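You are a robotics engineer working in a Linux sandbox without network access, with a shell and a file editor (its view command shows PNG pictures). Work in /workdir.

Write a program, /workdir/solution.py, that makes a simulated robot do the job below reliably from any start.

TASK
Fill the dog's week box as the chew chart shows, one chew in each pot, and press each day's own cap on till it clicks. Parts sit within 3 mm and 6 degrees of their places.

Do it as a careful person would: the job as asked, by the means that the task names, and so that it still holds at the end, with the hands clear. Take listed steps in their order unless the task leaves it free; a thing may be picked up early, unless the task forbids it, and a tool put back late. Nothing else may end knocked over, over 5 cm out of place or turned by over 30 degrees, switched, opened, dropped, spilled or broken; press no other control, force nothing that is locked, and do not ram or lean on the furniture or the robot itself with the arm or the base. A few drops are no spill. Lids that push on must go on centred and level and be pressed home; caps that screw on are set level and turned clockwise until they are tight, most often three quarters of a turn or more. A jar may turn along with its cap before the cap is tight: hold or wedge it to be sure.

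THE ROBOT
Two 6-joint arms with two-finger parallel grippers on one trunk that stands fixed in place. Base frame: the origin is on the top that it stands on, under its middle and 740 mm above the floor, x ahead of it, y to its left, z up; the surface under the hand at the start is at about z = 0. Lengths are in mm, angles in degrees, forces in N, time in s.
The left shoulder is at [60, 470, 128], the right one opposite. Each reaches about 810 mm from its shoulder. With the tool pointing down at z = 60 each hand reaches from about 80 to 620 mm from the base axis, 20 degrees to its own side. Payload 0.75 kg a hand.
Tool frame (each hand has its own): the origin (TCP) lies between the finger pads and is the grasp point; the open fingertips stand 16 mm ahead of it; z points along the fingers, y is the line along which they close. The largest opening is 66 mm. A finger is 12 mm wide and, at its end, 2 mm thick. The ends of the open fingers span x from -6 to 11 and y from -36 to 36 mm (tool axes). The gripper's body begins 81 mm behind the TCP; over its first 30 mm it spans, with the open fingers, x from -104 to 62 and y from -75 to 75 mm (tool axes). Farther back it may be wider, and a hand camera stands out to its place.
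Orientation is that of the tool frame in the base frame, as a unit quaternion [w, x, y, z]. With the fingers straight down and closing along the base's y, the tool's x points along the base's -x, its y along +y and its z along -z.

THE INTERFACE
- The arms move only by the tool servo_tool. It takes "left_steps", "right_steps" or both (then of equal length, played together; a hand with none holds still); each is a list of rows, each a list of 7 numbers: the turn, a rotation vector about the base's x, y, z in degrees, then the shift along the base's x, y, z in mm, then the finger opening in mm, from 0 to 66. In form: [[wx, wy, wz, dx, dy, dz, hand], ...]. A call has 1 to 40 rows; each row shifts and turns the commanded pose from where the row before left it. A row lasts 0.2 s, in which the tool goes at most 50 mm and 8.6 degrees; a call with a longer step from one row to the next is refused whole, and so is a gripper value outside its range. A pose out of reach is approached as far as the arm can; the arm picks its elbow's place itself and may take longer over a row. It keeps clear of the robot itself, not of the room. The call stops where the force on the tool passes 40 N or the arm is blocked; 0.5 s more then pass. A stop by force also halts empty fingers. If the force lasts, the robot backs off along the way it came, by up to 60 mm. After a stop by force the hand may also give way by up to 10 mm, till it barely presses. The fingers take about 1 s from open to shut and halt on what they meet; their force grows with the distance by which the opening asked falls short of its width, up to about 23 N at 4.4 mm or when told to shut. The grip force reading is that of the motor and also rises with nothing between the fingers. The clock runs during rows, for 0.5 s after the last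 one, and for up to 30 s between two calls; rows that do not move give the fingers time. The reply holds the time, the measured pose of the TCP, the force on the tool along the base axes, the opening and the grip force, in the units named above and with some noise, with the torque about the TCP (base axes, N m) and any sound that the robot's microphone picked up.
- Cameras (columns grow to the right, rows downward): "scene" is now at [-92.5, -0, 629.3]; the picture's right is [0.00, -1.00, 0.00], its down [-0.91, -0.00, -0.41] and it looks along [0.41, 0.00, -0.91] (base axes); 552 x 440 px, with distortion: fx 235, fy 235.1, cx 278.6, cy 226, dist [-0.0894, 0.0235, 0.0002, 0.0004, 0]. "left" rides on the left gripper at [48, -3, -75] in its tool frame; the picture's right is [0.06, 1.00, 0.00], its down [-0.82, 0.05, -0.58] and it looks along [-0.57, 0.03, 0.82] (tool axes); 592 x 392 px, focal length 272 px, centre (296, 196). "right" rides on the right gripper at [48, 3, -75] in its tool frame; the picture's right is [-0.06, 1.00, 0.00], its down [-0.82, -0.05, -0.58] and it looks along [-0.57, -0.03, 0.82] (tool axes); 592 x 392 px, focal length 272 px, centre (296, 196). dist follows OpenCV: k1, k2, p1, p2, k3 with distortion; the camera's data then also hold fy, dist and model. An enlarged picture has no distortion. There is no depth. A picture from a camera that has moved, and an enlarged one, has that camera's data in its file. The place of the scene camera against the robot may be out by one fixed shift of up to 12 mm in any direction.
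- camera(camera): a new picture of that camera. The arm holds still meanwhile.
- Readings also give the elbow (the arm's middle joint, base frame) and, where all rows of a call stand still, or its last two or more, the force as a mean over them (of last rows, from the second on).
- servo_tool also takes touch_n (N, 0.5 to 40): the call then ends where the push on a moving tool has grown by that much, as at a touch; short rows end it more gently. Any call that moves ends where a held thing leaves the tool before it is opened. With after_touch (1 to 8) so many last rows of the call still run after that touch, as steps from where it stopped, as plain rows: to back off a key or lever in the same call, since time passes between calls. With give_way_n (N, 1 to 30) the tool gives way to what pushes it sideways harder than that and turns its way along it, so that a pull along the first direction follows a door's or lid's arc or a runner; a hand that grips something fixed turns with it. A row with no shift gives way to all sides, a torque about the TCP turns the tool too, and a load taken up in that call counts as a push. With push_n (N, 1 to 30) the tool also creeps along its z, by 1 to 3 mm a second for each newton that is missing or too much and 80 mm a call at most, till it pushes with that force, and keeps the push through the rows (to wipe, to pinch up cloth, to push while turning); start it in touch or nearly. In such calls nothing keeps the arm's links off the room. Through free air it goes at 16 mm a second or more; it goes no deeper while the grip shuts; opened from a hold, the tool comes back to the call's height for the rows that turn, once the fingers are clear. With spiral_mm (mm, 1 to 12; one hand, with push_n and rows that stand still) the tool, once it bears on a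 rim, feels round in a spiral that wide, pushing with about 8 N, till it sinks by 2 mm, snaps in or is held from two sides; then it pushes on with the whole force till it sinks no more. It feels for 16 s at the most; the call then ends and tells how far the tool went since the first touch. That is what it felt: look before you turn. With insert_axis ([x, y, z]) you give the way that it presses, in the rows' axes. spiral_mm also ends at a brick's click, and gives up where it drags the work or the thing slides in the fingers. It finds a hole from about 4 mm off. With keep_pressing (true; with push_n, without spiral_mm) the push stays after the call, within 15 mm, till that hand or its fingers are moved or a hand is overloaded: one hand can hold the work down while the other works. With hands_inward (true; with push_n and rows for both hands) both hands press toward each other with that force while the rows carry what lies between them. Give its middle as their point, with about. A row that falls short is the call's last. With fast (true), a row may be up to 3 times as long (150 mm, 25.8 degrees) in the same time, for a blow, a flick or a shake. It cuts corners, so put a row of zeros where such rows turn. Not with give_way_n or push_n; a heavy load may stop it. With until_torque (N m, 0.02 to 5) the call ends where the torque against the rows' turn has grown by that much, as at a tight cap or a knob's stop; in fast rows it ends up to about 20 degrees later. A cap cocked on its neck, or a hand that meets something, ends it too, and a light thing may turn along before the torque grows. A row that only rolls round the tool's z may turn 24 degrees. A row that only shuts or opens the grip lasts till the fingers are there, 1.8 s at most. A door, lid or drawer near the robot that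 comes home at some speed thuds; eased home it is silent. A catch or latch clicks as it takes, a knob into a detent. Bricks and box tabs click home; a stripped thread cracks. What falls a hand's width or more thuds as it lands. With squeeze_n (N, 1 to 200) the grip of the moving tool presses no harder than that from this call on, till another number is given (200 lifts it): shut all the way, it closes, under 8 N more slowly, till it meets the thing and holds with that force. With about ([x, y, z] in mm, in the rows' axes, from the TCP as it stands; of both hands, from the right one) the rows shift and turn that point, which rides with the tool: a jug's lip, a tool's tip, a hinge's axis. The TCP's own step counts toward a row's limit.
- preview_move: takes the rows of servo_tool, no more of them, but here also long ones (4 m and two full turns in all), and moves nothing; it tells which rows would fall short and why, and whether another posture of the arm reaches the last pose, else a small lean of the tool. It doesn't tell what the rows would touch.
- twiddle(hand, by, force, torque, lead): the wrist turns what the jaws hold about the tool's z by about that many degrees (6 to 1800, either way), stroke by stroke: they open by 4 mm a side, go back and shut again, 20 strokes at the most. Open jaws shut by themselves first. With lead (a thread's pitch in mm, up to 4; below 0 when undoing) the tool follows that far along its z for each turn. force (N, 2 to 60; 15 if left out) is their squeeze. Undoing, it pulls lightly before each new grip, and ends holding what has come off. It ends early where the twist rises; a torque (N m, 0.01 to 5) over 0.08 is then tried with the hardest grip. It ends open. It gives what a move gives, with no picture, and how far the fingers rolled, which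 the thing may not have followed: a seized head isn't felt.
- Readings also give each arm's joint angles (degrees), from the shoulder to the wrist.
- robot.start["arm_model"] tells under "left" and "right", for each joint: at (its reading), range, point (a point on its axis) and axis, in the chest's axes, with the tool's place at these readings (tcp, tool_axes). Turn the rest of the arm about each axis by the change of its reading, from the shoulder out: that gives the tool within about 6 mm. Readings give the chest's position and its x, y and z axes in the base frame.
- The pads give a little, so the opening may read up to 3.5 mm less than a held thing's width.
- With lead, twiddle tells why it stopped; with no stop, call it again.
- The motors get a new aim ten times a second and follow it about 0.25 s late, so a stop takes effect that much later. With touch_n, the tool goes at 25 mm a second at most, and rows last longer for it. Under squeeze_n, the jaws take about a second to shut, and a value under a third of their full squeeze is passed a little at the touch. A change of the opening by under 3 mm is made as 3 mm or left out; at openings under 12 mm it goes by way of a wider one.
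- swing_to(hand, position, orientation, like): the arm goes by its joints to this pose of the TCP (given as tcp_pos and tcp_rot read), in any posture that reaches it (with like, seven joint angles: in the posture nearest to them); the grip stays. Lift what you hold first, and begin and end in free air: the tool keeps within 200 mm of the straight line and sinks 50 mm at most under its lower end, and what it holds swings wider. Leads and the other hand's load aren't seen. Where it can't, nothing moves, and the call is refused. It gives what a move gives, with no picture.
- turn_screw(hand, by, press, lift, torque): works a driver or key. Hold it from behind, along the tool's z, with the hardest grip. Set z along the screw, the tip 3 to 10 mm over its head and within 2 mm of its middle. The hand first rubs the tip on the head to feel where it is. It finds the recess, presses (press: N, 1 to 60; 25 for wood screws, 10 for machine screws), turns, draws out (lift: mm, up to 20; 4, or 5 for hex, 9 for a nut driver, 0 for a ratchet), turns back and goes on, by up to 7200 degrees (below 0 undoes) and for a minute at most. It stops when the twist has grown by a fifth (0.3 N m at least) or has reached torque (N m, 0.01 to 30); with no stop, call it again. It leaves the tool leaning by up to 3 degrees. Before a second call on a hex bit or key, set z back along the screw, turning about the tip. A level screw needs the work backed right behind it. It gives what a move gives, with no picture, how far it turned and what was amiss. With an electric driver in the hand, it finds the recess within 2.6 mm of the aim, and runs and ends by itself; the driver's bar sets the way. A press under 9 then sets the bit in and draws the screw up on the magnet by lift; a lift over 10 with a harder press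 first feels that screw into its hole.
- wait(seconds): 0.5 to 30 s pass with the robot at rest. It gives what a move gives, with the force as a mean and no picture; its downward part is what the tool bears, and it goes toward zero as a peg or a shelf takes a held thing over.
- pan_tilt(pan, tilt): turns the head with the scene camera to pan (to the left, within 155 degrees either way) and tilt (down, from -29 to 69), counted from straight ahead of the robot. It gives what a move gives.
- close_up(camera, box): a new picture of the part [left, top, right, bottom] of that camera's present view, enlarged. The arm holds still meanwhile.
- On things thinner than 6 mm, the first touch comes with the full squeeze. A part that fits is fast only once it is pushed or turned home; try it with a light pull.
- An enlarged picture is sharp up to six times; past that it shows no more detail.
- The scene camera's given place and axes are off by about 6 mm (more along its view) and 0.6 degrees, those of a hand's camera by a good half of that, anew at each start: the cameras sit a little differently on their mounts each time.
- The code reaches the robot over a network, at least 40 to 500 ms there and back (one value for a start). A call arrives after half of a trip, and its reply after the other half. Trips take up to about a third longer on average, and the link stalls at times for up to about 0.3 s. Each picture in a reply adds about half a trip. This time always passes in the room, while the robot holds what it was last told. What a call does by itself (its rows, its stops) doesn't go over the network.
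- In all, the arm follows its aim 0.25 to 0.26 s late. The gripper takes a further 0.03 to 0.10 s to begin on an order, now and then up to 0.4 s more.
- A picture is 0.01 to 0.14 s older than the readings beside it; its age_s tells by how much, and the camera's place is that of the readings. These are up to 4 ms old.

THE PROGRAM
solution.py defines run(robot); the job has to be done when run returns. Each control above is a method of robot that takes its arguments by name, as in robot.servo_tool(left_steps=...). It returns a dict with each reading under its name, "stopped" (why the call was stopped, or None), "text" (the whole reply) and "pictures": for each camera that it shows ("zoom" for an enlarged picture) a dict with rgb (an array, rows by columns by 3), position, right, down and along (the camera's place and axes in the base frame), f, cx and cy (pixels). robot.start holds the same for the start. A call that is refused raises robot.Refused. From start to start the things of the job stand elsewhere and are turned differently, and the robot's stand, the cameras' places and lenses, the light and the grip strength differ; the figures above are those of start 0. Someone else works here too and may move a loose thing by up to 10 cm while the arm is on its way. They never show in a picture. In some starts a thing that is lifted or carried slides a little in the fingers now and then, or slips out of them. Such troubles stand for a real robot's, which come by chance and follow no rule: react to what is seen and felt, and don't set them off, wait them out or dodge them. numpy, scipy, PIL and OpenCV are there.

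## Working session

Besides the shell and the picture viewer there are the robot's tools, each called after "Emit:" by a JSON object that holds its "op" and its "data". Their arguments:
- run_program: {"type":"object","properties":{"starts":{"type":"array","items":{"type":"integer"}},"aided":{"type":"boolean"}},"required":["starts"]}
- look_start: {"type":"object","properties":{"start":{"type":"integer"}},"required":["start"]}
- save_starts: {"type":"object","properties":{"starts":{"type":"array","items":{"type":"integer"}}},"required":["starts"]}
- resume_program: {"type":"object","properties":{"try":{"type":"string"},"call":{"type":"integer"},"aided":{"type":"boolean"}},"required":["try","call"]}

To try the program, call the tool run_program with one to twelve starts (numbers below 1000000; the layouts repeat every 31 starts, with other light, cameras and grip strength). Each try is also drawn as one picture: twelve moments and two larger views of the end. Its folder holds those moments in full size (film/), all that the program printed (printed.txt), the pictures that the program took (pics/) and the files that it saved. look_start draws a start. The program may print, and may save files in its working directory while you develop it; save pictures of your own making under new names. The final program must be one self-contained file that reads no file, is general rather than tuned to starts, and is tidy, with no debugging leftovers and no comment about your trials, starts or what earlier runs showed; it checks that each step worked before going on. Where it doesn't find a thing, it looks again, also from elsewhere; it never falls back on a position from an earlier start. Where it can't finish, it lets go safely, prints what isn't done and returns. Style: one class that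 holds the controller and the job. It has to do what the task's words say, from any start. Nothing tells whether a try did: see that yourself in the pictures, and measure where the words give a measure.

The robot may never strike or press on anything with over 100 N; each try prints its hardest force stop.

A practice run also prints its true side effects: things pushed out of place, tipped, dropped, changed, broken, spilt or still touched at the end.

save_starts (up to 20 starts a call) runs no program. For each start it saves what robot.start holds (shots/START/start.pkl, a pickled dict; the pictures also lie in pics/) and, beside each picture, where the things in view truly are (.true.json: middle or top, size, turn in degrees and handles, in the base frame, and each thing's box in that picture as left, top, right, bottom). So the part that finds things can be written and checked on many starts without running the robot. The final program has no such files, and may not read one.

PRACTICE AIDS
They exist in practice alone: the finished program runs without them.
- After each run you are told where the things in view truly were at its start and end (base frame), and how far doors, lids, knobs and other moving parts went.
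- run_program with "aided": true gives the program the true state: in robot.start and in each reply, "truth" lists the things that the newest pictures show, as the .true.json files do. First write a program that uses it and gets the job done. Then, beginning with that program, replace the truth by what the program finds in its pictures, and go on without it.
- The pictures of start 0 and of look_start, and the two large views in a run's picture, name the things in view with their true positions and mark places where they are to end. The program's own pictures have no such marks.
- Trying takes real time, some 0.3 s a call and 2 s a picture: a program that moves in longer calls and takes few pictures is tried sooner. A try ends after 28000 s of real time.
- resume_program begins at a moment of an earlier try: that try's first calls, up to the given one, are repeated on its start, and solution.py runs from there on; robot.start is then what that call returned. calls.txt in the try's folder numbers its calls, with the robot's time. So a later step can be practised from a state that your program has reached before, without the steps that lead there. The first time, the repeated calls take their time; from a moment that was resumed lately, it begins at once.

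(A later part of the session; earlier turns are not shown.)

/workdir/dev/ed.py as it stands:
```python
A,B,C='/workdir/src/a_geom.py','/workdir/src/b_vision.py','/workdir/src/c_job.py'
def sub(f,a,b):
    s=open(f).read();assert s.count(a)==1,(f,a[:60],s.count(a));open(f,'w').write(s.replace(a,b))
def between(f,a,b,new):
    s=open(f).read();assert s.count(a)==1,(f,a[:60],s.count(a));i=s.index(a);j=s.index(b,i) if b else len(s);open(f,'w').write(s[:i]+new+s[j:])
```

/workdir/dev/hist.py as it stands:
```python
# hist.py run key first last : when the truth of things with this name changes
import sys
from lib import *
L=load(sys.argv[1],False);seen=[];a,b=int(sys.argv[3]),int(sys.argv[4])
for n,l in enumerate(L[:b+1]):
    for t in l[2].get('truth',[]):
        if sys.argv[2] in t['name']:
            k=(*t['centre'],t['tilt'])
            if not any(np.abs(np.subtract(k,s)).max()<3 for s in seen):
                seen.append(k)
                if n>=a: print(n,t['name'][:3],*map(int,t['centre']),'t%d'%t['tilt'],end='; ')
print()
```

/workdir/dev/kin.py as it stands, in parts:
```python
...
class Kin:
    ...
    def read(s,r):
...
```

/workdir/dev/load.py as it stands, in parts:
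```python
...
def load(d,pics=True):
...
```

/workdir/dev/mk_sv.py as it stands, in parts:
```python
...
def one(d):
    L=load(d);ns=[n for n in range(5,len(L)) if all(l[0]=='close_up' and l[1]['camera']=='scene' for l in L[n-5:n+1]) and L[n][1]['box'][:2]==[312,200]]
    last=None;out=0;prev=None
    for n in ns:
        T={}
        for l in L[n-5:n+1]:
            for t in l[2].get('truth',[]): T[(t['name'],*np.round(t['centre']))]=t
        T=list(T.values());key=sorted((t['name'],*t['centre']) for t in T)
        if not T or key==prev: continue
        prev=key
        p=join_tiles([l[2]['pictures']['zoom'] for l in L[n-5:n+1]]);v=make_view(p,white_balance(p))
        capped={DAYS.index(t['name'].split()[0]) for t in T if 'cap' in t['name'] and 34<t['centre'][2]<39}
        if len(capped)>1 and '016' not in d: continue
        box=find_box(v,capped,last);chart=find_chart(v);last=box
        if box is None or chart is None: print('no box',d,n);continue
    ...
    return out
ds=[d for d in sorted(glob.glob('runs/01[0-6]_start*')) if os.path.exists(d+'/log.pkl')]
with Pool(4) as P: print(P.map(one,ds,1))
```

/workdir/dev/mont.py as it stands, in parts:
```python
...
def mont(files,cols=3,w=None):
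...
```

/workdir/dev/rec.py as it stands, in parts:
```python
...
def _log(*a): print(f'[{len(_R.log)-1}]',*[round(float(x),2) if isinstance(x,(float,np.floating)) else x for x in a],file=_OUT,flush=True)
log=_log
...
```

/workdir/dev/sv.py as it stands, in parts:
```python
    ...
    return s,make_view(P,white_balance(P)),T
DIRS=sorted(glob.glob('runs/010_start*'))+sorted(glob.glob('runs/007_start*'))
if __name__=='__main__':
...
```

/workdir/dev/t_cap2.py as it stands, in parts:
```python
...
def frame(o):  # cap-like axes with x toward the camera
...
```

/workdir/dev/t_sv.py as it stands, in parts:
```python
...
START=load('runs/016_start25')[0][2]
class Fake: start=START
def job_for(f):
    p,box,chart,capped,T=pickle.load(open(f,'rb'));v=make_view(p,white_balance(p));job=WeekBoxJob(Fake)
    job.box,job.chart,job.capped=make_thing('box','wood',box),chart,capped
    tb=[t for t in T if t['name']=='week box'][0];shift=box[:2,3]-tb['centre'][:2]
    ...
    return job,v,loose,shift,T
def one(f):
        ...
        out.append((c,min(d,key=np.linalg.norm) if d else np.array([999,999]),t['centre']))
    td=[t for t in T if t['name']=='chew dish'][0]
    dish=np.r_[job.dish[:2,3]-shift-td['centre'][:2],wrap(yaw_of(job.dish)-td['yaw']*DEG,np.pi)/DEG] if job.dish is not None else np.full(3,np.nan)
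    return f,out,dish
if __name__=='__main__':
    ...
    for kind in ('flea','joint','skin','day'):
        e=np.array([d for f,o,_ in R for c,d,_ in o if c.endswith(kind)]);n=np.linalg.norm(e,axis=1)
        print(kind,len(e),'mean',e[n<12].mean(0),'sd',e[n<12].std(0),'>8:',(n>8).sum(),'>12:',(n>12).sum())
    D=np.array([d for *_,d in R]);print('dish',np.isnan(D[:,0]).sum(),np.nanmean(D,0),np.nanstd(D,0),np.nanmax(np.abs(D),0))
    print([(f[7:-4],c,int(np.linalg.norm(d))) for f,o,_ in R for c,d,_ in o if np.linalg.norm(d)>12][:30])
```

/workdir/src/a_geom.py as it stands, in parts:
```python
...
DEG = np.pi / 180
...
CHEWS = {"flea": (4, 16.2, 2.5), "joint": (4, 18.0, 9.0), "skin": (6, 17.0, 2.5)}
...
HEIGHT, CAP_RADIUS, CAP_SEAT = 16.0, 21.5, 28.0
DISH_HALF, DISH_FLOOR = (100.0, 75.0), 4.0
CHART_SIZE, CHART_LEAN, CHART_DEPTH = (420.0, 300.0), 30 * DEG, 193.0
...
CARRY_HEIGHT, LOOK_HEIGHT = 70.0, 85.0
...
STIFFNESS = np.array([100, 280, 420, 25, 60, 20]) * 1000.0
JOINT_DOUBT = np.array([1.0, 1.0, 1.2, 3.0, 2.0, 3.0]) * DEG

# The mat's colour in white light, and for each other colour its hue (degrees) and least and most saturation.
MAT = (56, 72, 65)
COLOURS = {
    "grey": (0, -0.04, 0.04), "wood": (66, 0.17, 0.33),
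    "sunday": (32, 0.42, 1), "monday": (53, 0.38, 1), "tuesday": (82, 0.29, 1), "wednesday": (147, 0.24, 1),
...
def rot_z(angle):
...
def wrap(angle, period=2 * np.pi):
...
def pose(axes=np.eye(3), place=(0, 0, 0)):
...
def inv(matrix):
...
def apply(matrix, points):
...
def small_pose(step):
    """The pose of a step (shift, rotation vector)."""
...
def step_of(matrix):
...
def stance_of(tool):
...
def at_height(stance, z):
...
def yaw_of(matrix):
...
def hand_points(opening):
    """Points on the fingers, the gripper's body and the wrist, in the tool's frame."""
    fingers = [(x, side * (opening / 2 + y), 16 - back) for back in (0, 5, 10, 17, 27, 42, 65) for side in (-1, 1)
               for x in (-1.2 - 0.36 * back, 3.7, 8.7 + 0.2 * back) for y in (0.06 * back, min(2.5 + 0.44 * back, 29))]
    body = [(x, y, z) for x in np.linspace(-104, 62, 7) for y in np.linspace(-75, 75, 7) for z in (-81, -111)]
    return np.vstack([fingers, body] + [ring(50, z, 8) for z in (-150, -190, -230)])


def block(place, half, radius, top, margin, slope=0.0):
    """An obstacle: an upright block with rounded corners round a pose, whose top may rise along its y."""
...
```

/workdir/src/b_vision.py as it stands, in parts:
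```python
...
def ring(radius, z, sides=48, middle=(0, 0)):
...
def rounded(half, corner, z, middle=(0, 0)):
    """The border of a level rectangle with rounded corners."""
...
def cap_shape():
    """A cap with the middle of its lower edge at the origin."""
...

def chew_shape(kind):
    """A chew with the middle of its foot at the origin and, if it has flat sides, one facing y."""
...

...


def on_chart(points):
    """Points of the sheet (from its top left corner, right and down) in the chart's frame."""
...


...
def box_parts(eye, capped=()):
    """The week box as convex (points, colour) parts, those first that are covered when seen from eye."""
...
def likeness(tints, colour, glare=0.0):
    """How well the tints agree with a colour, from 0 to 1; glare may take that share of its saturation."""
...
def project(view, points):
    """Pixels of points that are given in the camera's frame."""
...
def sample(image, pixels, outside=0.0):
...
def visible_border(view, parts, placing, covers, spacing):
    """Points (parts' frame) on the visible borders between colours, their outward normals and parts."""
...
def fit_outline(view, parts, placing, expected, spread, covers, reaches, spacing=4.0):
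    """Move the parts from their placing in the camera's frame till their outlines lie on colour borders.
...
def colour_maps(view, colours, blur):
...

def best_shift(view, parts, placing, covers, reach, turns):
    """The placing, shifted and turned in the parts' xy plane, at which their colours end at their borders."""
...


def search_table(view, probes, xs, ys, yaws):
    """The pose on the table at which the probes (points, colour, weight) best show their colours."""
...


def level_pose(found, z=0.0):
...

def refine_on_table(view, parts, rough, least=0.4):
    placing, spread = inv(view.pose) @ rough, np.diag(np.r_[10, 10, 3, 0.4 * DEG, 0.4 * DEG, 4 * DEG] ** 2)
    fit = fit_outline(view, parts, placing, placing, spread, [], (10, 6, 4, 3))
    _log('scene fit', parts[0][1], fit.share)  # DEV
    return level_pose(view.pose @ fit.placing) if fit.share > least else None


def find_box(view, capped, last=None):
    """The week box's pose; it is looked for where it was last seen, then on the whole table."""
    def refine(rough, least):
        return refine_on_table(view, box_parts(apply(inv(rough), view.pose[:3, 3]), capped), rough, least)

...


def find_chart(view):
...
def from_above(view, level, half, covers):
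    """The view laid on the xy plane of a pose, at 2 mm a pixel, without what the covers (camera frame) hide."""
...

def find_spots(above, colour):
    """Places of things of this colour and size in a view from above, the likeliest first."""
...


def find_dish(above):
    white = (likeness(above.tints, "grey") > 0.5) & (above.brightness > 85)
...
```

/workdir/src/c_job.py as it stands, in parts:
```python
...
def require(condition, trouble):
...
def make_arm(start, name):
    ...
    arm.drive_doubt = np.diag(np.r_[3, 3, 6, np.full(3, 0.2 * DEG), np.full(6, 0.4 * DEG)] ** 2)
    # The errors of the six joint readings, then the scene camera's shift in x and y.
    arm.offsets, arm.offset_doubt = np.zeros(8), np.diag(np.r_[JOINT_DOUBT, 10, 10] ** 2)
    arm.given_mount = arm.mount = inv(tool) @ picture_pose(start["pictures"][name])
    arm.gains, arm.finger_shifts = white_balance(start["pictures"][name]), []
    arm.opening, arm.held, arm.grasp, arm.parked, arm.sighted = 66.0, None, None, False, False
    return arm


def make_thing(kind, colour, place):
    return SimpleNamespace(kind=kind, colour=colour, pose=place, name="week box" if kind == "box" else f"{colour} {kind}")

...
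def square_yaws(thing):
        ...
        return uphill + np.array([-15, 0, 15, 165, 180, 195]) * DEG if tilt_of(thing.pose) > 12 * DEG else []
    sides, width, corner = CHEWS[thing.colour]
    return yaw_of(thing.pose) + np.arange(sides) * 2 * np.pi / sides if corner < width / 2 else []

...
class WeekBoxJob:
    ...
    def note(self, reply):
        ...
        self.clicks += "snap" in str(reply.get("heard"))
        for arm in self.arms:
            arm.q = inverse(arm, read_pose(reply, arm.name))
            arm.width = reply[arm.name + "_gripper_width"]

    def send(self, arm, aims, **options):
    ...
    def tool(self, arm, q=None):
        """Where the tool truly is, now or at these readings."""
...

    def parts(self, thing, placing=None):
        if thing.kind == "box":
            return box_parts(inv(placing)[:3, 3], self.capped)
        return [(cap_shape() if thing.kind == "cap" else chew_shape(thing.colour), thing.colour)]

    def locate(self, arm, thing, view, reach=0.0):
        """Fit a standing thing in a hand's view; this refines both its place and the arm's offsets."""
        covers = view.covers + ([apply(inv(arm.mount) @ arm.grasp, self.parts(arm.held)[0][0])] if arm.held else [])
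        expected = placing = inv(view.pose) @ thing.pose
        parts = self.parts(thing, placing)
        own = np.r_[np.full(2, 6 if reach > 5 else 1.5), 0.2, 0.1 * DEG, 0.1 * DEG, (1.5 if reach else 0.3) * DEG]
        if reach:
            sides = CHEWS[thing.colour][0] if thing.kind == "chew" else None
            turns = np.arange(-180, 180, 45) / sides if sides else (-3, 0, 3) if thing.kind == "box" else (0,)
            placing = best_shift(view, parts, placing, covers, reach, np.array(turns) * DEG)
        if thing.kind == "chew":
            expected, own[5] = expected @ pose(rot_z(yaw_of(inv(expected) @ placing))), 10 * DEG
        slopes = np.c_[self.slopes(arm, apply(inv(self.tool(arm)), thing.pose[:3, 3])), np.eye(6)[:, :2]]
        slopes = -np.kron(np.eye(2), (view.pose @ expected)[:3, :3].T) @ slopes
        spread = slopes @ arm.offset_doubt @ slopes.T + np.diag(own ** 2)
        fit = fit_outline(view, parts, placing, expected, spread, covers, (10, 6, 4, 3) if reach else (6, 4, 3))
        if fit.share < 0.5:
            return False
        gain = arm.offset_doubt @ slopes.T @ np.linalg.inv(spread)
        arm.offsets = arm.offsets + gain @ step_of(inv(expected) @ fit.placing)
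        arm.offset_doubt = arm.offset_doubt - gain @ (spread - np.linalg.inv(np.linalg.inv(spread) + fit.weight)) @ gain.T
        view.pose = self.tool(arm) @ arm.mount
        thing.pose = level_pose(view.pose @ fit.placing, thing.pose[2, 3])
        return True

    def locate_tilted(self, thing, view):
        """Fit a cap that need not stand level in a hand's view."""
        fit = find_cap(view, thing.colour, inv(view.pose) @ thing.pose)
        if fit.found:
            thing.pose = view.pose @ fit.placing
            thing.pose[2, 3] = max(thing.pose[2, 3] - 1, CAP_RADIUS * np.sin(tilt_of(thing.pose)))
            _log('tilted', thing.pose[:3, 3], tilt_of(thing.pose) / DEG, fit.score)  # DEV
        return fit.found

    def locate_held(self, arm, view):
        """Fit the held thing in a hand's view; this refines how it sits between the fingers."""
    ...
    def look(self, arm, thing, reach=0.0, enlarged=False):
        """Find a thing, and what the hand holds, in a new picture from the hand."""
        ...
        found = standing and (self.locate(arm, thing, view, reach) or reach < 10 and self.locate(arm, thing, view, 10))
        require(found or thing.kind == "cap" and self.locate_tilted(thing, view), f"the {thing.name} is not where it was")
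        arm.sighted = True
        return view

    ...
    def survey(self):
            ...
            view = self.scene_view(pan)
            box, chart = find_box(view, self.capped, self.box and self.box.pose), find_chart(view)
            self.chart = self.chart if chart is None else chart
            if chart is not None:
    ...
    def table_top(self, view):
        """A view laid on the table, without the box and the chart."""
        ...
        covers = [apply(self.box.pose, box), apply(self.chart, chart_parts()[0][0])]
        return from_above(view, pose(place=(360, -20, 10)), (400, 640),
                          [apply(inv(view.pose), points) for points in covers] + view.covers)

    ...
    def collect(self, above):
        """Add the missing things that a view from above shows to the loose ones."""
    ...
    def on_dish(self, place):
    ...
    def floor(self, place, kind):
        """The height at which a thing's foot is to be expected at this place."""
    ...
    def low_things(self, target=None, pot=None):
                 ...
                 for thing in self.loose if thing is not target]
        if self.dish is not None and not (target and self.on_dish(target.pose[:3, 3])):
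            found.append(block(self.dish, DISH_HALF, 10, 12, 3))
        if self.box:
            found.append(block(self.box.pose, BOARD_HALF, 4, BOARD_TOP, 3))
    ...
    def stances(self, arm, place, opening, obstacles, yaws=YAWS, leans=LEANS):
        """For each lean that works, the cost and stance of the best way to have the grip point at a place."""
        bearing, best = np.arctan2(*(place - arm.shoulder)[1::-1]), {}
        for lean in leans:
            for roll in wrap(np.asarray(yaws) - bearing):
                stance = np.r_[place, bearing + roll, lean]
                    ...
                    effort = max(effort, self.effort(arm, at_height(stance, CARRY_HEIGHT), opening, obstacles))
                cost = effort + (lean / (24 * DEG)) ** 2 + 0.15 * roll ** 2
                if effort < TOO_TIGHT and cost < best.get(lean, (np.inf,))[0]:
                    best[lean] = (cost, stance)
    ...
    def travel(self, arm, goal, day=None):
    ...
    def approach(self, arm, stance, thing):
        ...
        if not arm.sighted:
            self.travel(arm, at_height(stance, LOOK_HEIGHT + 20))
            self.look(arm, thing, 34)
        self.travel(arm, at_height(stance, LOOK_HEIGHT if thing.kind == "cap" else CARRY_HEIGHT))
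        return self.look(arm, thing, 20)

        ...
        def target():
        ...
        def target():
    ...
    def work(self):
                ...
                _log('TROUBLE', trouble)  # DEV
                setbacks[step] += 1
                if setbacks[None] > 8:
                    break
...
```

```bash
cd /workdir && python3 - <<'E'
s=open('dev/mk_sv.py').read()
s=s.replace("and L[n][1]['box'][:2]==[312,200]]","and L[n][1]['box'][:2] in([312,200],[336,196])]").replace("01[0-6]_start*","010_start*")
open('dev/mk_sv.py','w').write(s)
s=open('dev/t_sv.py').read()
s=s.replace("td=[t for t in T if t['name']=='chew dish'][0]","td=([t for t in T if t['name']=='chew dish']+[None])[0]").replace("if job.dish is not None else","if job.dish is not None and td else")
open('dev/t_sv.py','w').write(s)
E
python3 dev/mk_sv.py; time python3 dev/t_sv.py
```

```text
[1, 1, 1, 1, 1, 1, 1, 1, 1, 1, 1, 1]
flea 156 mean [-0.19  1.54] sd [2.75 3.06] >8: 20 >12: 8
joint 444 mean [0.88 1.74] sd [3.78 3.17] >8: 89 >12: 29
skin 225 mean [0.86 2.18] sd [3.37 3.56] >8: 46 >12: 7
day 1631 mean [-0.65 -0.54] sd [3.8  3.21] >8: 241 >12: 21
dish 41 [-1.53  0.3   0.04] [4.08 3.44 0.42] [8.95 7.36 0.8 ]
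[('010_start2_0009', 'skin', 12), ('010_start2_0009', 'joint', 12), ('010_start2_0009', 'joint', 14), ('010_start2_0009', 'wednesday', 12), ('010_start30_0009', 'monday', 12), ('011_start0_0011', 'flea', 12), ('011_start0_0011', 'joint', 12), ('011_start0_0011', 'skin', 14), ('011_start0_0011', 'joint', 13), ('011_start0_0011', 'joint', 13), ('011_start0_0035', 'flea', 12), ('011_start0_0035', 'joint', 12), ('011_start0_0035', 'skin', 14), ('011_start0_0035', 'joint', 13), ('011_start0_0035', 'joint', 13), ('011_start0_0064', 'flea', 12), ('011_start0_0064', 'skin', 14), ('011_start0_0064', 'joint', 13), ('011_start0_0064', 'joint', 13), ('011_start0_0064', 'sunday', 12), ('011_start0_0092', 'flea', 13), ('011_start0_0092', 'joint', 12), ('011_start0_0092', 'skin', 14), ('011_start0_0092', 'joint', 13), ('011_start0_0092', 'joint', 13), ('011_start0_0092', 'sunday', 12), ('011_start0_0119', 'flea', 13), ('011_start0_0119', 'joint', 12), ('011_start0_0119', 'skin', 15), ('011_start0_0119', 'joint', 14)]
real	0m27.109s
user	0m43.547s
sys	0m5.221s
```

```bash
cd /workdir && cp -r src src_v2 && python3 - <<'E'
import sys;sys.path.insert(0,'dev')
from ed import *
between(B,"def refine_on_table(","def find_box(",'''def refine_on_table(view, parts, rough, least=0.4):
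    """The pose near a rough one at which the parts fit a wide view, at the height that their size gives."""
    placing, spread = inv(view.pose) @ level_pose(rough), np.diag(np.r_[10, 10, 10, 0.4 * DEG, 0.4 * DEG, 4 * DEG] ** 2)
    fit = fit_outline(view, parts, placing, placing, spread, [], (10, 6, 4, 3))
    _log('scene fit', parts[0][1], fit.share)  # DEV
    found = view.pose @ fit.placing
    return level_pose(found, found[2, 3]) if fit.share > least else None


''')
s=open('dev/t_sv.py').read()
s=s.replace("    job.box,job.chart,","    box=find_box(v,capped,box);DZ.append(box[2,3]);v.pose[2,3]-=box[2,3];box=level_pose(box)\n    job.box,job.chart,").replace("class Fake","DZ=[]\nclass Fake")
s=s.replace("np.full(3,np.nan)","np.full(3,np.nan if td else 0)").replace("return f,out,dish","return f,out,dish,DZ[-1]").replace("f,o,_ in R","f,o,*_ in R").replace("[d for *_,d in R]","[r[2] for r in R]")
s+="    print('dz',{r[0][11:-9]:round(r[3]) for r in R},'no dish',[r[0][7:-4] for r in R if np.isnan(r[2][0])][:12])\n"
open('dev/t_sv.py','w').write(s)
E
time python3 dev/t_sv.py
```

```text
flea 156 mean [-0.11  1.31] sd [1.86 1.33] >8: 0 >12: 0
joint 444 mean [0.53 1.2 ] sd [2.15 1.17] >8: 0 >12: 0
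skin 225 mean [0.32 1.24] sd [2.04 1.35] >8: 0 >12: 0
day 1631 mean [-1.56  0.61] sd [1.77 1.52] >8: 15 >12: 0
dish 0 [-1.62 -0.08  0.09] [2.06 1.21 0.38] [7.21 2.34 0.89]
[]
dz {'start10': 2, 'start11': 0, 'start12': 0, 'start13': -6, 'start14': 1, 'start15': -4, 'start18': -3, 'start22': 13, 'start2': 14, 'start30': -12, 'start5': 0, 'start6': -1, 'start0': 14, 'start1': 12, 'start16': 10, 'start17': 12, 'start20': 4, 'start21': 6, 'start23': -4, 'start4': -1, 'start8': -9, 'start9': 5, 'start25': 3, 'start27': 1, 'start28': 4, 'start32': -5, 'start37': -9, 'start41': 2, 'start45': -5, 'start49': 0} no dish []
real	0m25.807s
user	0m40.971s
sys	0m4.280s
```

```bash
cd /workdir && ls dev/sv | grep start37 | tr '\n' ' '; cat > dev/t_sv2.py <<'E'
import sys;sys.argv=sys.argv[:1]+sys.argv[1:]
from t_sv import *
ims=[]
for f in sys.argv[1:]:
    job,v,loose,shift,T=job_for(f'dev/sv/{f}.pkl');above=job.table_top(v);job.dish=find_dish(above);job.collect(above)
    print([(t['name'][:3],t['centre']) for t in T if 'joint' in t['name']],[(x.colour,x.pose[:2,3].round()) for x in job.loose if x.colour=='joint'])
    r,c=np.unravel_index(np.linalg.norm(above.points[...,:2]-job.dish[:2,3],axis=2).argmin(),above.brightness.shape);s=np.s_[max(r-55,0):r+55,max(c-55,0):c+55]
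    rgb=sample(v.rgb,project(v,apply(inv(v.pose),above.points)))
    for im in (np.clip(rgb[s][...,::-1]*2,0,255),np.dstack([likeness(above.tints,'joint')[s]*255]*3)): ims.append(cv2.resize(im.astype(np.uint8),(440,440),interpolation=cv2.INTER_NEAREST))
cv2.imwrite('dev/m.png',mont(ims,4))
E
python3 dev/t_sv2.py 016_start37_0119 016_start37_0129 016_start37_0176 016_start41_0219
```

```text
016_start37_0011.pkl 016_start37_0047.pkl 016_start37_0081.pkl 016_start37_0119.pkl 016_start37_0129.pkl 016_start37_0176.pkl 016_start37_0211.pkl 016_start37_0246.pkl 016_start37_0314.pkl 016_start37_0339.pkl 016_start37_0382.pkl 016_start37_0424.pkl 016_start37_0468.pkl 016_start37_0510.pkl 016_start37_0536.pkl 016_start37_0560.pkl 016_start37_0578.pkl [('joi', [275.0, 338.0, 12.0]), ('joi', [271.0, 394.0, 12.0]), ('joi', [286.0, -9.0, 22.0]), ('joi', [288.0, -103.0, 22.0])] [('joint', array([274., 387.])), ('joint', array([277., 330.]))]
[('joi', [277.0, 369.0, 12.0]), ('joi', [271.0, 394.0, 12.0]), ('joi', [286.0, -9.0, 22.0]), ('joi', [288.0, -103.0, 22.0])] [('joint', array([280., 361.])), ('joint', array([274., 387.]))]
[('joi', [277.0, 369.0, 12.0]), ('joi', [271.0, 394.0, 12.0]), ('joi', [286.0, -9.0, 22.0]), ('joi', [288.0, -103.0, 22.0])] [('joint', array([279., 361.])), ('joint', array([274., 387.]))]
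[('joi', [419.0, -109.0, 22.0]), ('joi', [419.0, -64.0, 22.0]), ('joi', [420.0, -199.0, 22.0]), ('joi', [262.0, 121.0, 13.0])] [('joint', array([262., 107.]))]
```

View /workdir/dev/m.png

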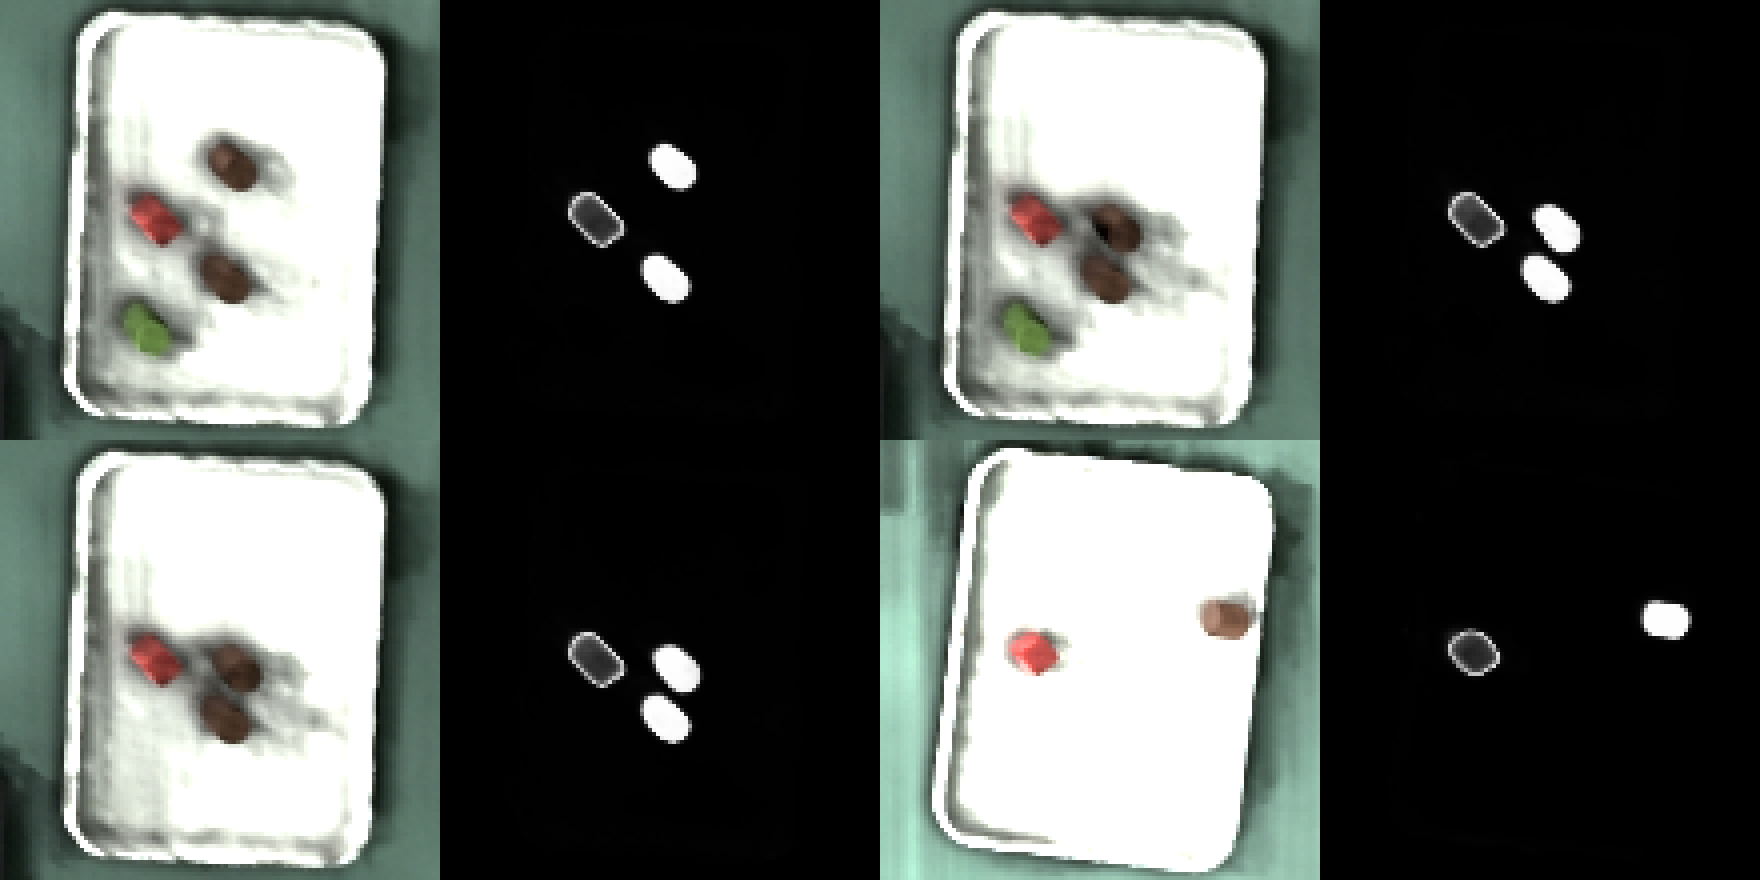

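```bash
cd /workdir/dev && for a in "25 saturday 365 470" "25 saturday 700 960" "27 wednesday 470 520" "27 monday 560 620" "27 sunday 615 750" "32 saturday 283 340" "32 thursday 380 420" "32 wednesday 420 1010" "37 saturday 298 420" "37 sunday 518 580"; do set -- $a; echo "== $a"; python3 hist.py ../runs/016_start$1 "$2 cap" $3 $4 | cut -c1-700; done; grep -h DROP ../runs/016_start4[59]/dev.txt
```

```text
== 25 saturday 365 470
392 sat 78 -87 69 t0; 393 sat 335 -166 71 t1; 395 sat 280 -149 23 t177; 456 sat 281 -149 18 t149; 
== 25 saturday 700 960
736 sat 279 -149 79 t150; 737 sat 345 -169 78 t151; 739 sat 346 -169 58 t161; 743 sat 343 -172 59 t162; 745 sat 342 -172 54 t162; 758 sat 342 -172 49 t164; 763 sat 342 -172 56 t165; 765 sat 342 -178 53 t165; 767 sat 342 -179 48 t166; 769 sat 343 -177 57 t165; 774 sat 342 -178 68 t166; 776 sat 328 -338 70 t178; 778 sat 333 -336 30 t180; 779 sat 330 -338 21 t178; 780 sat 330 -339 8 t180; 798 sat 342 -171 69 t180; 800 sat 346 -172 55 t179; 804 sat 345 -173 46 t179; 822 sat 346 -170 44 t179; 833 sat 346 -171 69 t178; 835 sat 215 -120 66 t179; 837 sat 217 -114 16 t177; 838 sat 217 -116 8 t179; 860 sat 217 -115 67 t180; 896 sat 345 -172 66 t180; 898 sat 389 -319 65 t179; 900 sat 392 -317 19 t177; 
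== 27 wednesday 470 520
475 wed 486 -343 67 t0; 476 wed 329 -81 66 t0; 478 wed 331 -81 37 t0; 
== 27 monday 560 620
562 mon 172 -118 70 t0; 563 mon 318 7 72 t1; 565 mon 317 10 40 t16; 587 mon 319 7 67 t16; 588 mon 322 12 69 t15; 592 mon 351 172 67 t19; 594 mon 352 168 18 t19; 595 mon 350 170 13 t14; 598 mon 344 167 8 t0; 
== 27 sunday 615 750
616 sun 273 -333 70 t0; 617 sun 317 56 75 t1; 619 sun 320 58 61 t1; 621 sun 319 60 40 t14; 644 sun 320 60 71 t15; 645 sun 318 57 70 t14; 649 sun 130 55 72 t2; 651 sun 129 52 23 t3; 652 sun 129 55 13 t2; 655 sun 130 55 8 t0; 714 sun 131 55 69 t0; 715 sun 282 55 33 t33; 
== 32 saturday 283 340
288 sat 410 -433 8 t0; 306 sat 411 -433 69 t0; 307 sat 308 -142 71 t0; 309 sat 309 -142 41 t14; 
== 32 thursday 380 420
381 thu 310 -53 56 t2; 383 thu 309 -53 37 t0; 
== 32 wednesday 420 1010
421 wed 341 -311 69 t0; 422 wed 315 -6 76 t1; 424 wed 329 0 36 t37; 426 wed 329 -1 35 t43; 449 wed 331 1 34 t40; 450 wed 362 -10 26 t97; 451 wed 374 -15 22 t129; 658 wed 378 -8 64 t127; 659 wed 313 -5 67 t130; 663 wed 201 55 64 t159; 665 wed 212 70 22 t171; 666 wed 213 71 26 t172; 685 wed 216 73 8 t180; 686 wed 216 72 69 t180; 687 wed 306 45 72 t180; 689 wed 307 46 56 t178; 691 wed 305 48 45 t180; 717 wed 305 48 74 t180; 720 wed 305 48 61 t176; 722 wed 305 49 54 t177; 723 wed 305 50 51 t177; 729 wed 304 48 45 t177; 805 wed 308 48 61 t175; 819 wed 304 51 45 t177; 842 wed 303 51 44 t180; 879 wed 306 48 77 t179; 915 wed 306 50 80 t180; 1004 wed 302 51 76 t180; 1005 wed 304 53 78 t177; 1009 wed 
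== 37 saturday 298 420
300 sat 136 -216 70 t1; 301 sat 292 -114 71 t0; 303 sat 304 -119 41 t13; 305 sat 305 -120 34 t40; 327 sat 305 -117 71 t42; 328 sat 56 713 -714 t79; 329 sat -36 931 -705 t88; 330 sat 323 2411 -718 t90; 331 sat 224 4340 -718 t90; 332 sat -1250 6306 -718 t90; 333 sat -3456 10181 -718 t90; 334 sat -3506 10288 -718 t90; 335 sat -3590 10472 -718 t90; 336 sat -3672 10655 -718 t90; 337 sat -3749 10829 -718 t90; 338 sat -3820 10995 -718 t90; 339 sat -3887 11153 -718 t90; 340 sat -5341 15669 -718 t90; 341 sat -5359 15748 -718 t90; 342 sat -5615 17017 -718 t90; 343 sat -5628 17090 -718 t90; 344 sat -5769 17987 -718 t90; 345 sat -5843 18563 -718 t90; 346 sat -5880 18889 -718 t90; 347 sat -5899 19072 -71
== 37 sunday 518 580
520 sun 380 -235 69 t0; 521 sun 160 5 69 t0; 523 sun 153 13 8 t0; 527 sun 158 15 8 t0; 546 sun 160 15 67 t0; 547 sun 287 170 67 t1; 549 sun 286 170 37 t0; 
[188] DROP joint chew call 2 row 1 of 9
[220] DROP skin chew call 0 row 2 of 11
[347] DROP saturday cap call 2 row 0 of 9
[431] DROP thursday cap call 1 row 7 of 16
[21] DROP joint chew call 1 row 13 of 28
[248] DROP flea chew call 1 row 3 of 16
[269] DROP flea chew call 0 row 2 of 11
[324] DROP saturday cap call 1 row 5 of 22
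[547] DROP tuesday cap call 3 row 0 of 9
```

```bash
cd /workdir && cat > dev/moves.py <<'E'
# moves.py rundirs : jumps of things that rest on the table while the hand is empty or far away
import sys
from lib import *
for d in sys.argv[1:]:
    L=load(d,False);last={};out=[]
    for n,l in enumerate(L):
        T=l[2].get('truth',[]);names=Counter(t['name'] for t in T)
        for t in T:
            if 'chew' in t['name'].split()[-1]: continue
            c=np.array(t['centre']);o=last.get(t['name'])
            if o is not None and np.hypot(*(c-o)[:2])>4 and (abs(c[2]-8)<1 and abs(o[2]-8)<1 or 'cap' not in t['name']): out.append(f"{n}:{t['name'][:6]} {np.hypot(*(c-o)[:2]):.0f}")
            last[t['name']]=c
    print(d[5:],out)
E
python3 dev/moves.py runs/011* runs/015* runs/016*
```

```text
011_start0 []
011_start1 []
015_start16 ['566:sunday 99']
015_start17 []
015_start20 ['230:thursd 95']
015_start21 []
015_start23 []
015_start4 []
015_start8 []
015_start9 []
016_start25 ['297:chew d 7', '298:chew d 10', '318:chew d 7']
016_start27 []
016_start28 []
016_start32 ['659:week b 55']
016_start37 []
016_start41 []
016_start45 []
016_start49 []
```

```bash
cd /workdir/dev && python3 - <<'E'
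from lib import *
L=load('../runs/016_start32',False)
for n in (657,658,659,660,661):
    r=L[n][2];print(n,L[n][0],r.get('right_tcp_pos'),r.get('right_force'),r.get('heard'),[(t['name'][:4],t['centre'],t['yaw'],t['tilt']) for t in r.get('truth',[]) if t['name'] in('week box','wednesday cap')])
print([np.round(x[3:6]).tolist() for x in L[659][1]['right_steps']])
E
sed -n 1,12p ../runs/016_start32/printed.txt; ls ../runs/016_start32 | grep -v -E "fit_|sv_"
```

```text
657 servo_tool [376.1, -19.8, 35.3] [-3.6, -5.2, 0.1] None [('week', [298.0, -7.0, 18.0], -93.0, 0), ('wedn', [374.0, -14.0, 22.0], -98.0, 130)]
658 servo_tool [379.2, -14.7, 76.1] [7.2, 11.1, 1.1] None [('week', [298.0, -7.0, 18.0], -93.0, 0), ('wedn', [378.0, -8.0, 64.0], -97.0, 127)]
659 servo_tool [318.8, -10.1, 79.7] [2.1, 3.9, 0.4] None [('week', [294.0, 48.0, 18.0], -92.0, 0), ('wedn', [313.0, -5.0, 67.0], 157.0, 130)]
660 camera None None None [('week', [294.0, 48.0, 18.0], -92.0, 0), ('wedn', [313.0, -5.0, 67.0], 157.0, 130)]
661 servo_tool [318.8, -10.2, 79.7] [1.4, 2.4, 0.1] None [('week', [294.0, 48.0, 18.0], -92.0, 0), ('wedn', [313.0, -5.0, 67.0], 157.0, 130)]
[[0.0, -1.0, 5.0], [-4.0, -21.0, 1.0], [-4.0, -20.0, -2.0], [-4.0, -22.0, -2.0], [-4.0, -22.0, -2.0], [-4.0, -22.0, -2.0], [-4.0, -22.0, -1.0], [-4.0, -22.0, -1.0], [-4.0, -21.0, -1.0], [-4.0, -21.0, -1.0], [-4.0, -21.0, -1.0], [-4.0, -21.0, -1.0], [-1.0, 26.0, -9.0], [-2.0, 24.0, 1.0], [-2.0, 24.0, 1.0], [-2.0, 24.0, 1.0], [-2.0, 24.0, 1.0], [-2.0, 24.0, 1.0], [-2.0, 24.0, 1.0], [-2.0, 24.0, 1.0], [-2.0, 24.0, 1.0], [-1.0, 15.0, 1.0], [-1.0, 7.0, 0.0], [-0.0, 2.0, 0.0], [0.0, 0.0, 0.0], [0.0, 0.0, 0.0], [0.0, 0.0, 0.0], [0.0, 0.0, 0.0], [1.0, -1.0, 8.0]]
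[test drop] skin chew 4
Trying again: the skin chew has left the fingers.
[test drop] saturday cap 0
Trying again: the saturday cap has left the fingers.
[test drop] saturday cap 2
Trying again: the saturday cap has left the fingers.
[test drop] thursday cap 3
Trying again: the thursday cap has left the fingers.
[test drop] wednesday cap 2
Trying again: the wednesday cap has left the fingers.
The wednesday cap lies askew and is put on anew.
Trying again: the fingers missed the wednesday cap.
calls.txt
dev.txt
film
film.png
fits.pkl
log.pkl
pics
printed.txt
solution.py
```

```bash
cd /workdir && python3 - <<'E'
import sys;sys.path.insert(0,'dev')
from ed import *
# ---- constants and hand points
sub(A,'''    "grey": (0, -0.04, 0.04), "wood": (66, 0.17, 0.33),''','''    "grey": (0, -0.04, 0.04), "wood": (66, 0.17, 0.33), "mat": (-176, 0.04, 0.13),''')
sub(A,"DISH_HALF, DISH_FLOOR = (100.0, 75.0), 4.0","DISH_HALF, DISH_FLOOR, DISH_TOP = (100.0, 75.0), 4.0, 12.0")
sub(A,'''JOINT_DOUBT = np.array([1.0, 1.0, 1.2, 3.0, 2.0, 3.0]) * DEG
''','''JOINT_DOUBT = np.array([1.0, 1.0, 1.2, 3.0, 2.0, 3.0]) * DEG
# The covariance of the errors of the six joint readings and of the scene camera's shift in x and y.
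OFFSET_DOUBT = np.diag(np.r_[JOINT_DOUBT, 10, 10] ** 2)
''')
sub(A,'''    """Points on the fingers, the gripper's body and the wrist, in the tool's frame."""''','''    """Points on the fingers, the way that their tips close, the gripper's body and the wrist, in the tool's frame."""''')
sub(A,'''    body = [(x, y, z)''','''    fingers += [(3.7, side * (opening / 2 - closed), 16) for side in (-1, 1) for closed in (3, 6, 9)]
    body = [(x, y, z)''')
# ---- shapes
between(B,"def chew_shape(","def on_chart(",'''def chew_shape(kind, lying):
    """A chew with the middle of its foot at the origin and a flat side or, if it lies, an end facing y."""
    sides, width, corner = CHEWS[kind]

    def level(z, inset):
        arcs = ring(corner - inset, z, 24) @ rot_z(np.pi / 24).T
        bearings = (np.floor((np.arange(24) + 0.5) * sides / 24 - sides / 4) + sides / 4 + 0.5) * 2 * np.pi / sides
        return arcs + np.c_[np.cos(bearings), np.sin(bearings), 0 * bearings] * (width / 2 - corner) / np.cos(np.pi / sides)
    points = np.vstack([level(0, 1), level(1.2, 0), level(HEIGHT - 1.2, 0), level(HEIGHT, 1)])
    return points[:, [0, 2, 1]] + (0, -HEIGHT / 2, width / 2) if lying else points


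def loose_shape(thing):
    return cap_shape() if thing.kind == "cap" else chew_shape(thing.colour, thing.lying)


''')
between(B,"def best_shift(","def search_table(",'''def border_scores(view, maps, parts, placing, covers, steps, band):
    """For each small step from a placing, how well the parts' colours end within band pixels of their borders."""
    points, normals, numbers = visible_border(view, parts, placing, covers, 6.0 if len(parts) > 1 else 3.0)
    if len(points) < 12:
        return np.full(len(steps), -1.0)
    colours = np.array([colour for _, colour in parts])[numbers]
    pixels = project(view, apply(placing, points + steps[:, None, :3] + np.cross(steps[:, None, 3:], points)))
    return sum(side * sample(maps[colour], (pixels - band * side * normals)[:, colours == colour]).sum(1)
               for colour in set(colours) for side in (1, -1)) / len(points)


def best_shift(view, parts, placing, covers, reach, turns):
    """The placing, shifted and turned in the parts' xy plane, at which their colours end at their borders."""
    line = np.linspace(-reach, reach, 21)
    steps = np.array([(x, y, 0, 0, 0, 0) for x in line for y in line])
    maps, placings = colour_maps(view, {colour for _, colour in parts}, 1.2), [placing @ pose(rot_z(turn)) for turn in turns]
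    scores = np.array([border_scores(view, maps, parts, turned, covers, steps, 2.5) for turned in placings])
    turn, step = np.unravel_index(scores.argmax(), scores.shape)
    return placings[turn] @ small_pose(steps[step]) if scores.max() > 0 else placing


def best_step(view, parts, placing, covers, spread):
    """The placing, off by a step of this covariance, at which the parts' colours end at their borders."""
    random, steps = np.random.default_rng(0), np.zeros((1, 6))
    for scale, band in ((1.4, 9), (0.6, 7), (0.3, 5), (0.15, 4), (0.08, 3)):
        steps = random.choice(steps, 1500) + scale * random.multivariate_normal(np.zeros(6), spread, 1500)
        scores = border_scores(view, colour_maps(view, {colour for _, colour in parts}, band / 2), parts, placing, covers, steps, band)
        steps = steps[np.argsort(scores - 0.004 * (steps @ np.linalg.inv(spread) * steps).sum(1))[-15:]]
    return placing @ small_pose(steps[-1])


''')
between(B,"def find_spots(","def find_dish(",'''def on_mat(above):
    """A view from above with all left blank that lies beyond the table."""
    mat = cv2.morphologyEx((likeness(above.tints, "mat") > 0.5).astype(np.uint8), cv2.MORPH_OPEN, np.ones((15, 15), np.uint8))
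    if mat.any():
        cv2.fillConvexPoly(mat, cv2.convexHull(cv2.findNonZero(mat)), 1)
    return SimpleNamespace(tints=above.tints * mat[..., None], points=above.points, brightness=above.brightness * mat)


def split_blob(pixels, count):
    """Split a blob's pixels into so many equal parts along its length."""
    spread = pixels - pixels.mean(0)
    return np.array_split(pixels[np.argsort(spread @ np.linalg.eigh(spread.T @ spread)[1][:, -1])], count)


def find_spots(above, colour):
    """Places of things of this colour and size in a view from above, the likeliest first."""
    area = 400 if colour in CHEWS else 1900
    like = likeness(above.tints, colour)
    mask = cv2.morphologyEx((like > 0.5).astype(np.uint8), cv2.MORPH_CLOSE, np.ones((3, 3), np.uint8))
    spots = []
    for outline in cv2.findContours(mask, cv2.RETR_EXTERNAL, cv2.CHAIN_APPROX_SIMPLE)[0]:
        if cv2.contourArea(outline) * 4 < 0.15 * area:
            continue
        blob = np.argwhere(cv2.fillConvexPoly(np.zeros_like(mask), cv2.convexHull(outline), 1))
        for part in split_blob(blob, 2 if colour in CHEWS and 4 * len(blob) > 1.8 * area else 1):
            inside, sides = tuple(part.T), np.array(cv2.minAreaRect(part.astype(np.int32))[1]) + 1
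            quality = like[inside].mean() * np.exp(-np.log(4 * len(part) / area) ** 2) * min(1, 1.5 * sides.min() / sides.max())
            if quality > 0.2:
                spots.append((quality, above.points[inside].mean(0)))
    return [place for _, place in sorted(spots, key=lambda spot: -spot[0])]


''')
# ---- job
sub(C,'''    # The errors of the six joint readings, then the scene camera's shift in x and y.
    arm.offsets, arm.offset_doubt = np.zeros(8), np.diag(np.r_[JOINT_DOUBT, 10, 10] ** 2)
''','''    arm.offsets, arm.offset_doubt = np.zeros(8), OFFSET_DOUBT
''')
sub(C,'''arm.parked, arm.sighted = 66.0, None, None, False, False
''','''arm.parked, arm.sighted = 66.0, None, None, False, False
    arm.failures = []
''')
sub(C,'''    return SimpleNamespace(kind=kind, colour=colour, pose=place, name="week box" if kind == "box" else f"{colour} {kind}")''',
'''    return SimpleNamespace(kind=kind, colour=colour, pose=place, lying=False,
                           name="week box" if kind == "box" else f"{colour} {kind}")''')
sub(C,'''    sides, width, corner = CHEWS[thing.colour]
    return yaw_of''','''    sides, width, corner = (2, HEIGHT, 0) if thing.lying else CHEWS[thing.colour]
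    return yaw_of''')
between(C,"    def parts(self, thing","    def locate_tilted(",'''    def parts(self, thing, placing=None):
        return box_parts(inv(placing)[:3, 3], self.capped) if thing.kind == "box" else [(loose_shape(thing), thing.colour)]

    def all_parts(self, view, frame):
        """The parts of all known things, in this frame."""
        groups = [] if self.dish is None else [(self.dish, [(rounded(DISH_HALF, 12, DISH_TOP), "grey")])]
        groups += [(thing.pose, self.parts(thing, inv(view.pose) @ thing.pose)) for thing in [self.box] + self.loose]
        return [(apply(inv(frame) @ place, points), colour) for place, parts in groups for points, colour in parts]

    def step_slopes(self, arm, place):
        """How the step by which a thing is seen off its pose changes with the arm's offsets."""
        slopes = np.c_[self.slopes(arm, apply(inv(self.tool(arm)), place[:3, 3])), np.eye(6)[:, :2]]
        return -np.kron(np.eye(2), place[:3, :3].T) @ slopes

    def fit_standing(self, arm, thing, view, reach):
        """Fit a thing that stands level in a hand's view, up to reach from where it is expected."""
        covers = view.covers + ([apply(inv(arm.mount) @ arm.grasp, loose_shape(arm.held))] if arm.held else [])
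        expected = placing = inv(view.pose) @ thing.pose
        parts, slopes = self.parts(thing, placing), self.step_slopes(arm, thing.pose)
        own = np.r_[np.full(2, 6 if reach > 5 else 1.5), 0.2, 0.1 * DEG, 0.1 * DEG, (1.5 if reach else 0.3) * DEG]
        if not arm.sighted or reach and thing.kind == "box":
            placing = best_step(view, parts if arm.sighted else self.all_parts(view, thing.pose), placing, covers,
                                slopes @ arm.offset_doubt @ slopes.T + np.diag(own ** 2))
        if reach and thing.kind == "cap":
            placing = best_shift(view, parts, placing, covers, reach, [0])
        if reach and thing.kind == "chew":
            sides, aligned = 2 if thing.lying else CHEWS[thing.colour][0], placing
            placing = best_shift(view, parts, placing, covers, reach, np.arange(-180, 180, 45 if sides > 2 else 24) / sides * DEG)
            turn = pose(rot_z(yaw_of(inv(aligned) @ placing)))
            expected, slopes, own[5] = expected @ turn, self.step_slopes(arm, thing.pose @ turn), 10 * DEG
        spread = slopes @ arm.offset_doubt @ slopes.T + np.diag(own ** 2)
        fit = fit_outline(view, parts, placing, expected, spread, covers, (10, 6, 4, 3) if reach else (6, 4, 3))
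        return SimpleNamespace(**vars(fit), step=step_of(inv(expected) @ fit.placing), slopes=slopes, spread=spread, thing=thing)

    def locate(self, arm, thing, view, reach=0.0):
        """Find a standing thing in a hand's view; this refines both its place and the arm's offsets."""
        fit = self.fit_standing(arm, thing, view, reach)
        if thing.kind == "chew" and fit.share < 0.8:
            toppled = self.fit_standing(arm, SimpleNamespace(**{**vars(thing), "lying": not thing.lying}), view, reach)
            fit = toppled if toppled.share > fit.share + 0.12 else fit
        if fit.share < 0.5:
            return False
        gain = arm.offset_doubt @ fit.slopes.T @ np.linalg.inv(fit.spread)
        arm.offsets = arm.offsets + gain @ fit.step
        arm.offset_doubt = arm.offset_doubt - gain @ (fit.spread - np.linalg.inv(np.linalg.inv(fit.spread) + fit.weight)) @ gain.T
        view.pose = self.tool(arm) @ arm.mount
        thing.pose, thing.lying = level_pose(view.pose @ fit.placing, thing.pose[2, 3]), fit.thing.lying
        return True

''')
sub(C,'''        require(found or thing.kind == "cap" and self.locate_tilted(thing, view), f"the {thing.name} is not where it was")
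        arm.sighted = True
''','''        arm.sighted = found or thing.kind == "cap" and self.locate_tilted(thing, view)
        require(arm.sighted, f"the {thing.name} is not where it was")
''')
sub(C,'''            self.travel(arm, at_height(stance, LOOK_HEIGHT + 20))
            self.look(arm, thing, 34)
''','''            self.travel(arm, at_height(stance, LOOK_HEIGHT + 20))
            arm.offset_doubt = OFFSET_DOUBT
            self.look(arm, thing, 10)
''')
sub(C,'''            box, chart = find_box(view, self.capped, self.box and self.box.pose), find_chart(view)
''','''            box = find_box(view, self.capped, self.box and self.box.pose)
            if box is not None:
                view.pose[2, 3] -= box[2, 3]
                box = level_pose(box)
            chart = find_chart(view)
''')
sub(C,'''        return from_above(view, pose(place=(360, -20, 10)), (400, 640),
                          [apply(inv(view.pose), points) for points in covers] + view.covers)''','''        return on_mat(from_above(view, pose(place=(360, -20, 10)), (400, 640),
                                 [apply(inv(view.pose), points) for points in covers] + view.covers))''')
sub(C,'''        if self.dish is not None and not (target and self.on_dish(target.pose[:3, 3])):
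            found.append(block(self.dish, DISH_HALF, 10, 12, 3))
''','''        if target and self.on_dish(target.pose[:3, 3]):
            for way in np.array([(1, 0), (-1, 0), (0, 1), (0, -1)]):
                rim = self.dish @ pose(place=(*way * (np.array(DISH_HALF) - 2.5), 0))
                found.append(block(rim, np.where(way, 2.5, DISH_HALF), 2, DISH_TOP, 2))
        elif self.dish is not None:
            found.append(block(self.dish, DISH_HALF, 10, DISH_TOP, 3))
''')
sub(C,'''        bearing, best = np.arctan2(*(place - arm.shoulder)[1::-1]), {}
''','''        bearing, best = np.arctan2(*(place - arm.shoulder)[1::-1]), {}
        failed_yaws = np.array([stance[3] for stance in arm.failures if np.hypot(*(stance[:2] - place[:2])) < 25])
''')
sub(C,'''                cost = effort + (lean / (24 * DEG)) ** 2 + 0.15 * roll ** 2
''','''                shunned = (0.3 + 0.7 * (np.abs(wrap(failed_yaws - stance[3])) < 40 * DEG)).sum()
                cost = effort + shunned + (lean / (24 * DEG)) ** 2 + 0.15 * roll ** 2
''')
sub(C,'''                setbacks[step] += 1
''','''                for arm in self.arms:
                    arm.failures += [] if arm.parked else [stance_of(self.tool(arm))]
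                setbacks[step] += 1
''')
s=open('dev/t_sv.py').read()
E
python3 dev/t_sv.py | cut -c1-400
```

```text
flea 156 mean [-0.11  1.31] sd [1.86 1.33] >8: 0 >12: 0
joint 444 mean [0.53 1.2 ] sd [2.15 1.17] >8: 0 >12: 0
skin 225 mean [0.32 1.24] sd [2.04 1.35] >8: 0 >12: 0
day 1631 mean [-1.56  0.61] sd [1.77 1.52] >8: 15 >12: 0
dish 0 [-1.62 -0.08  0.09] [2.06 1.21 0.38] [7.21 2.34 0.89]
[]
dz {'start10': 2, 'start11': 0, 'start12': 0, 'start13': -6, 'start14': 1, 'start15': -4, 'start18': -3, 'start22': 13, 'start2': 14, 'start30': -12, 'start5': 0, 'start6': -1, 'start0': 14, 'start1': 12, 'start16': 10, 'start17': 12, 'start20': 4, 'start21': 6, 'start23': -4, 'start4': -1, 'start8': -9, 'start9': 5, 'start25': 3, 'start27': 1, 'start28': 4, 'start32': -5, 'start37': -9, 'start41'
```

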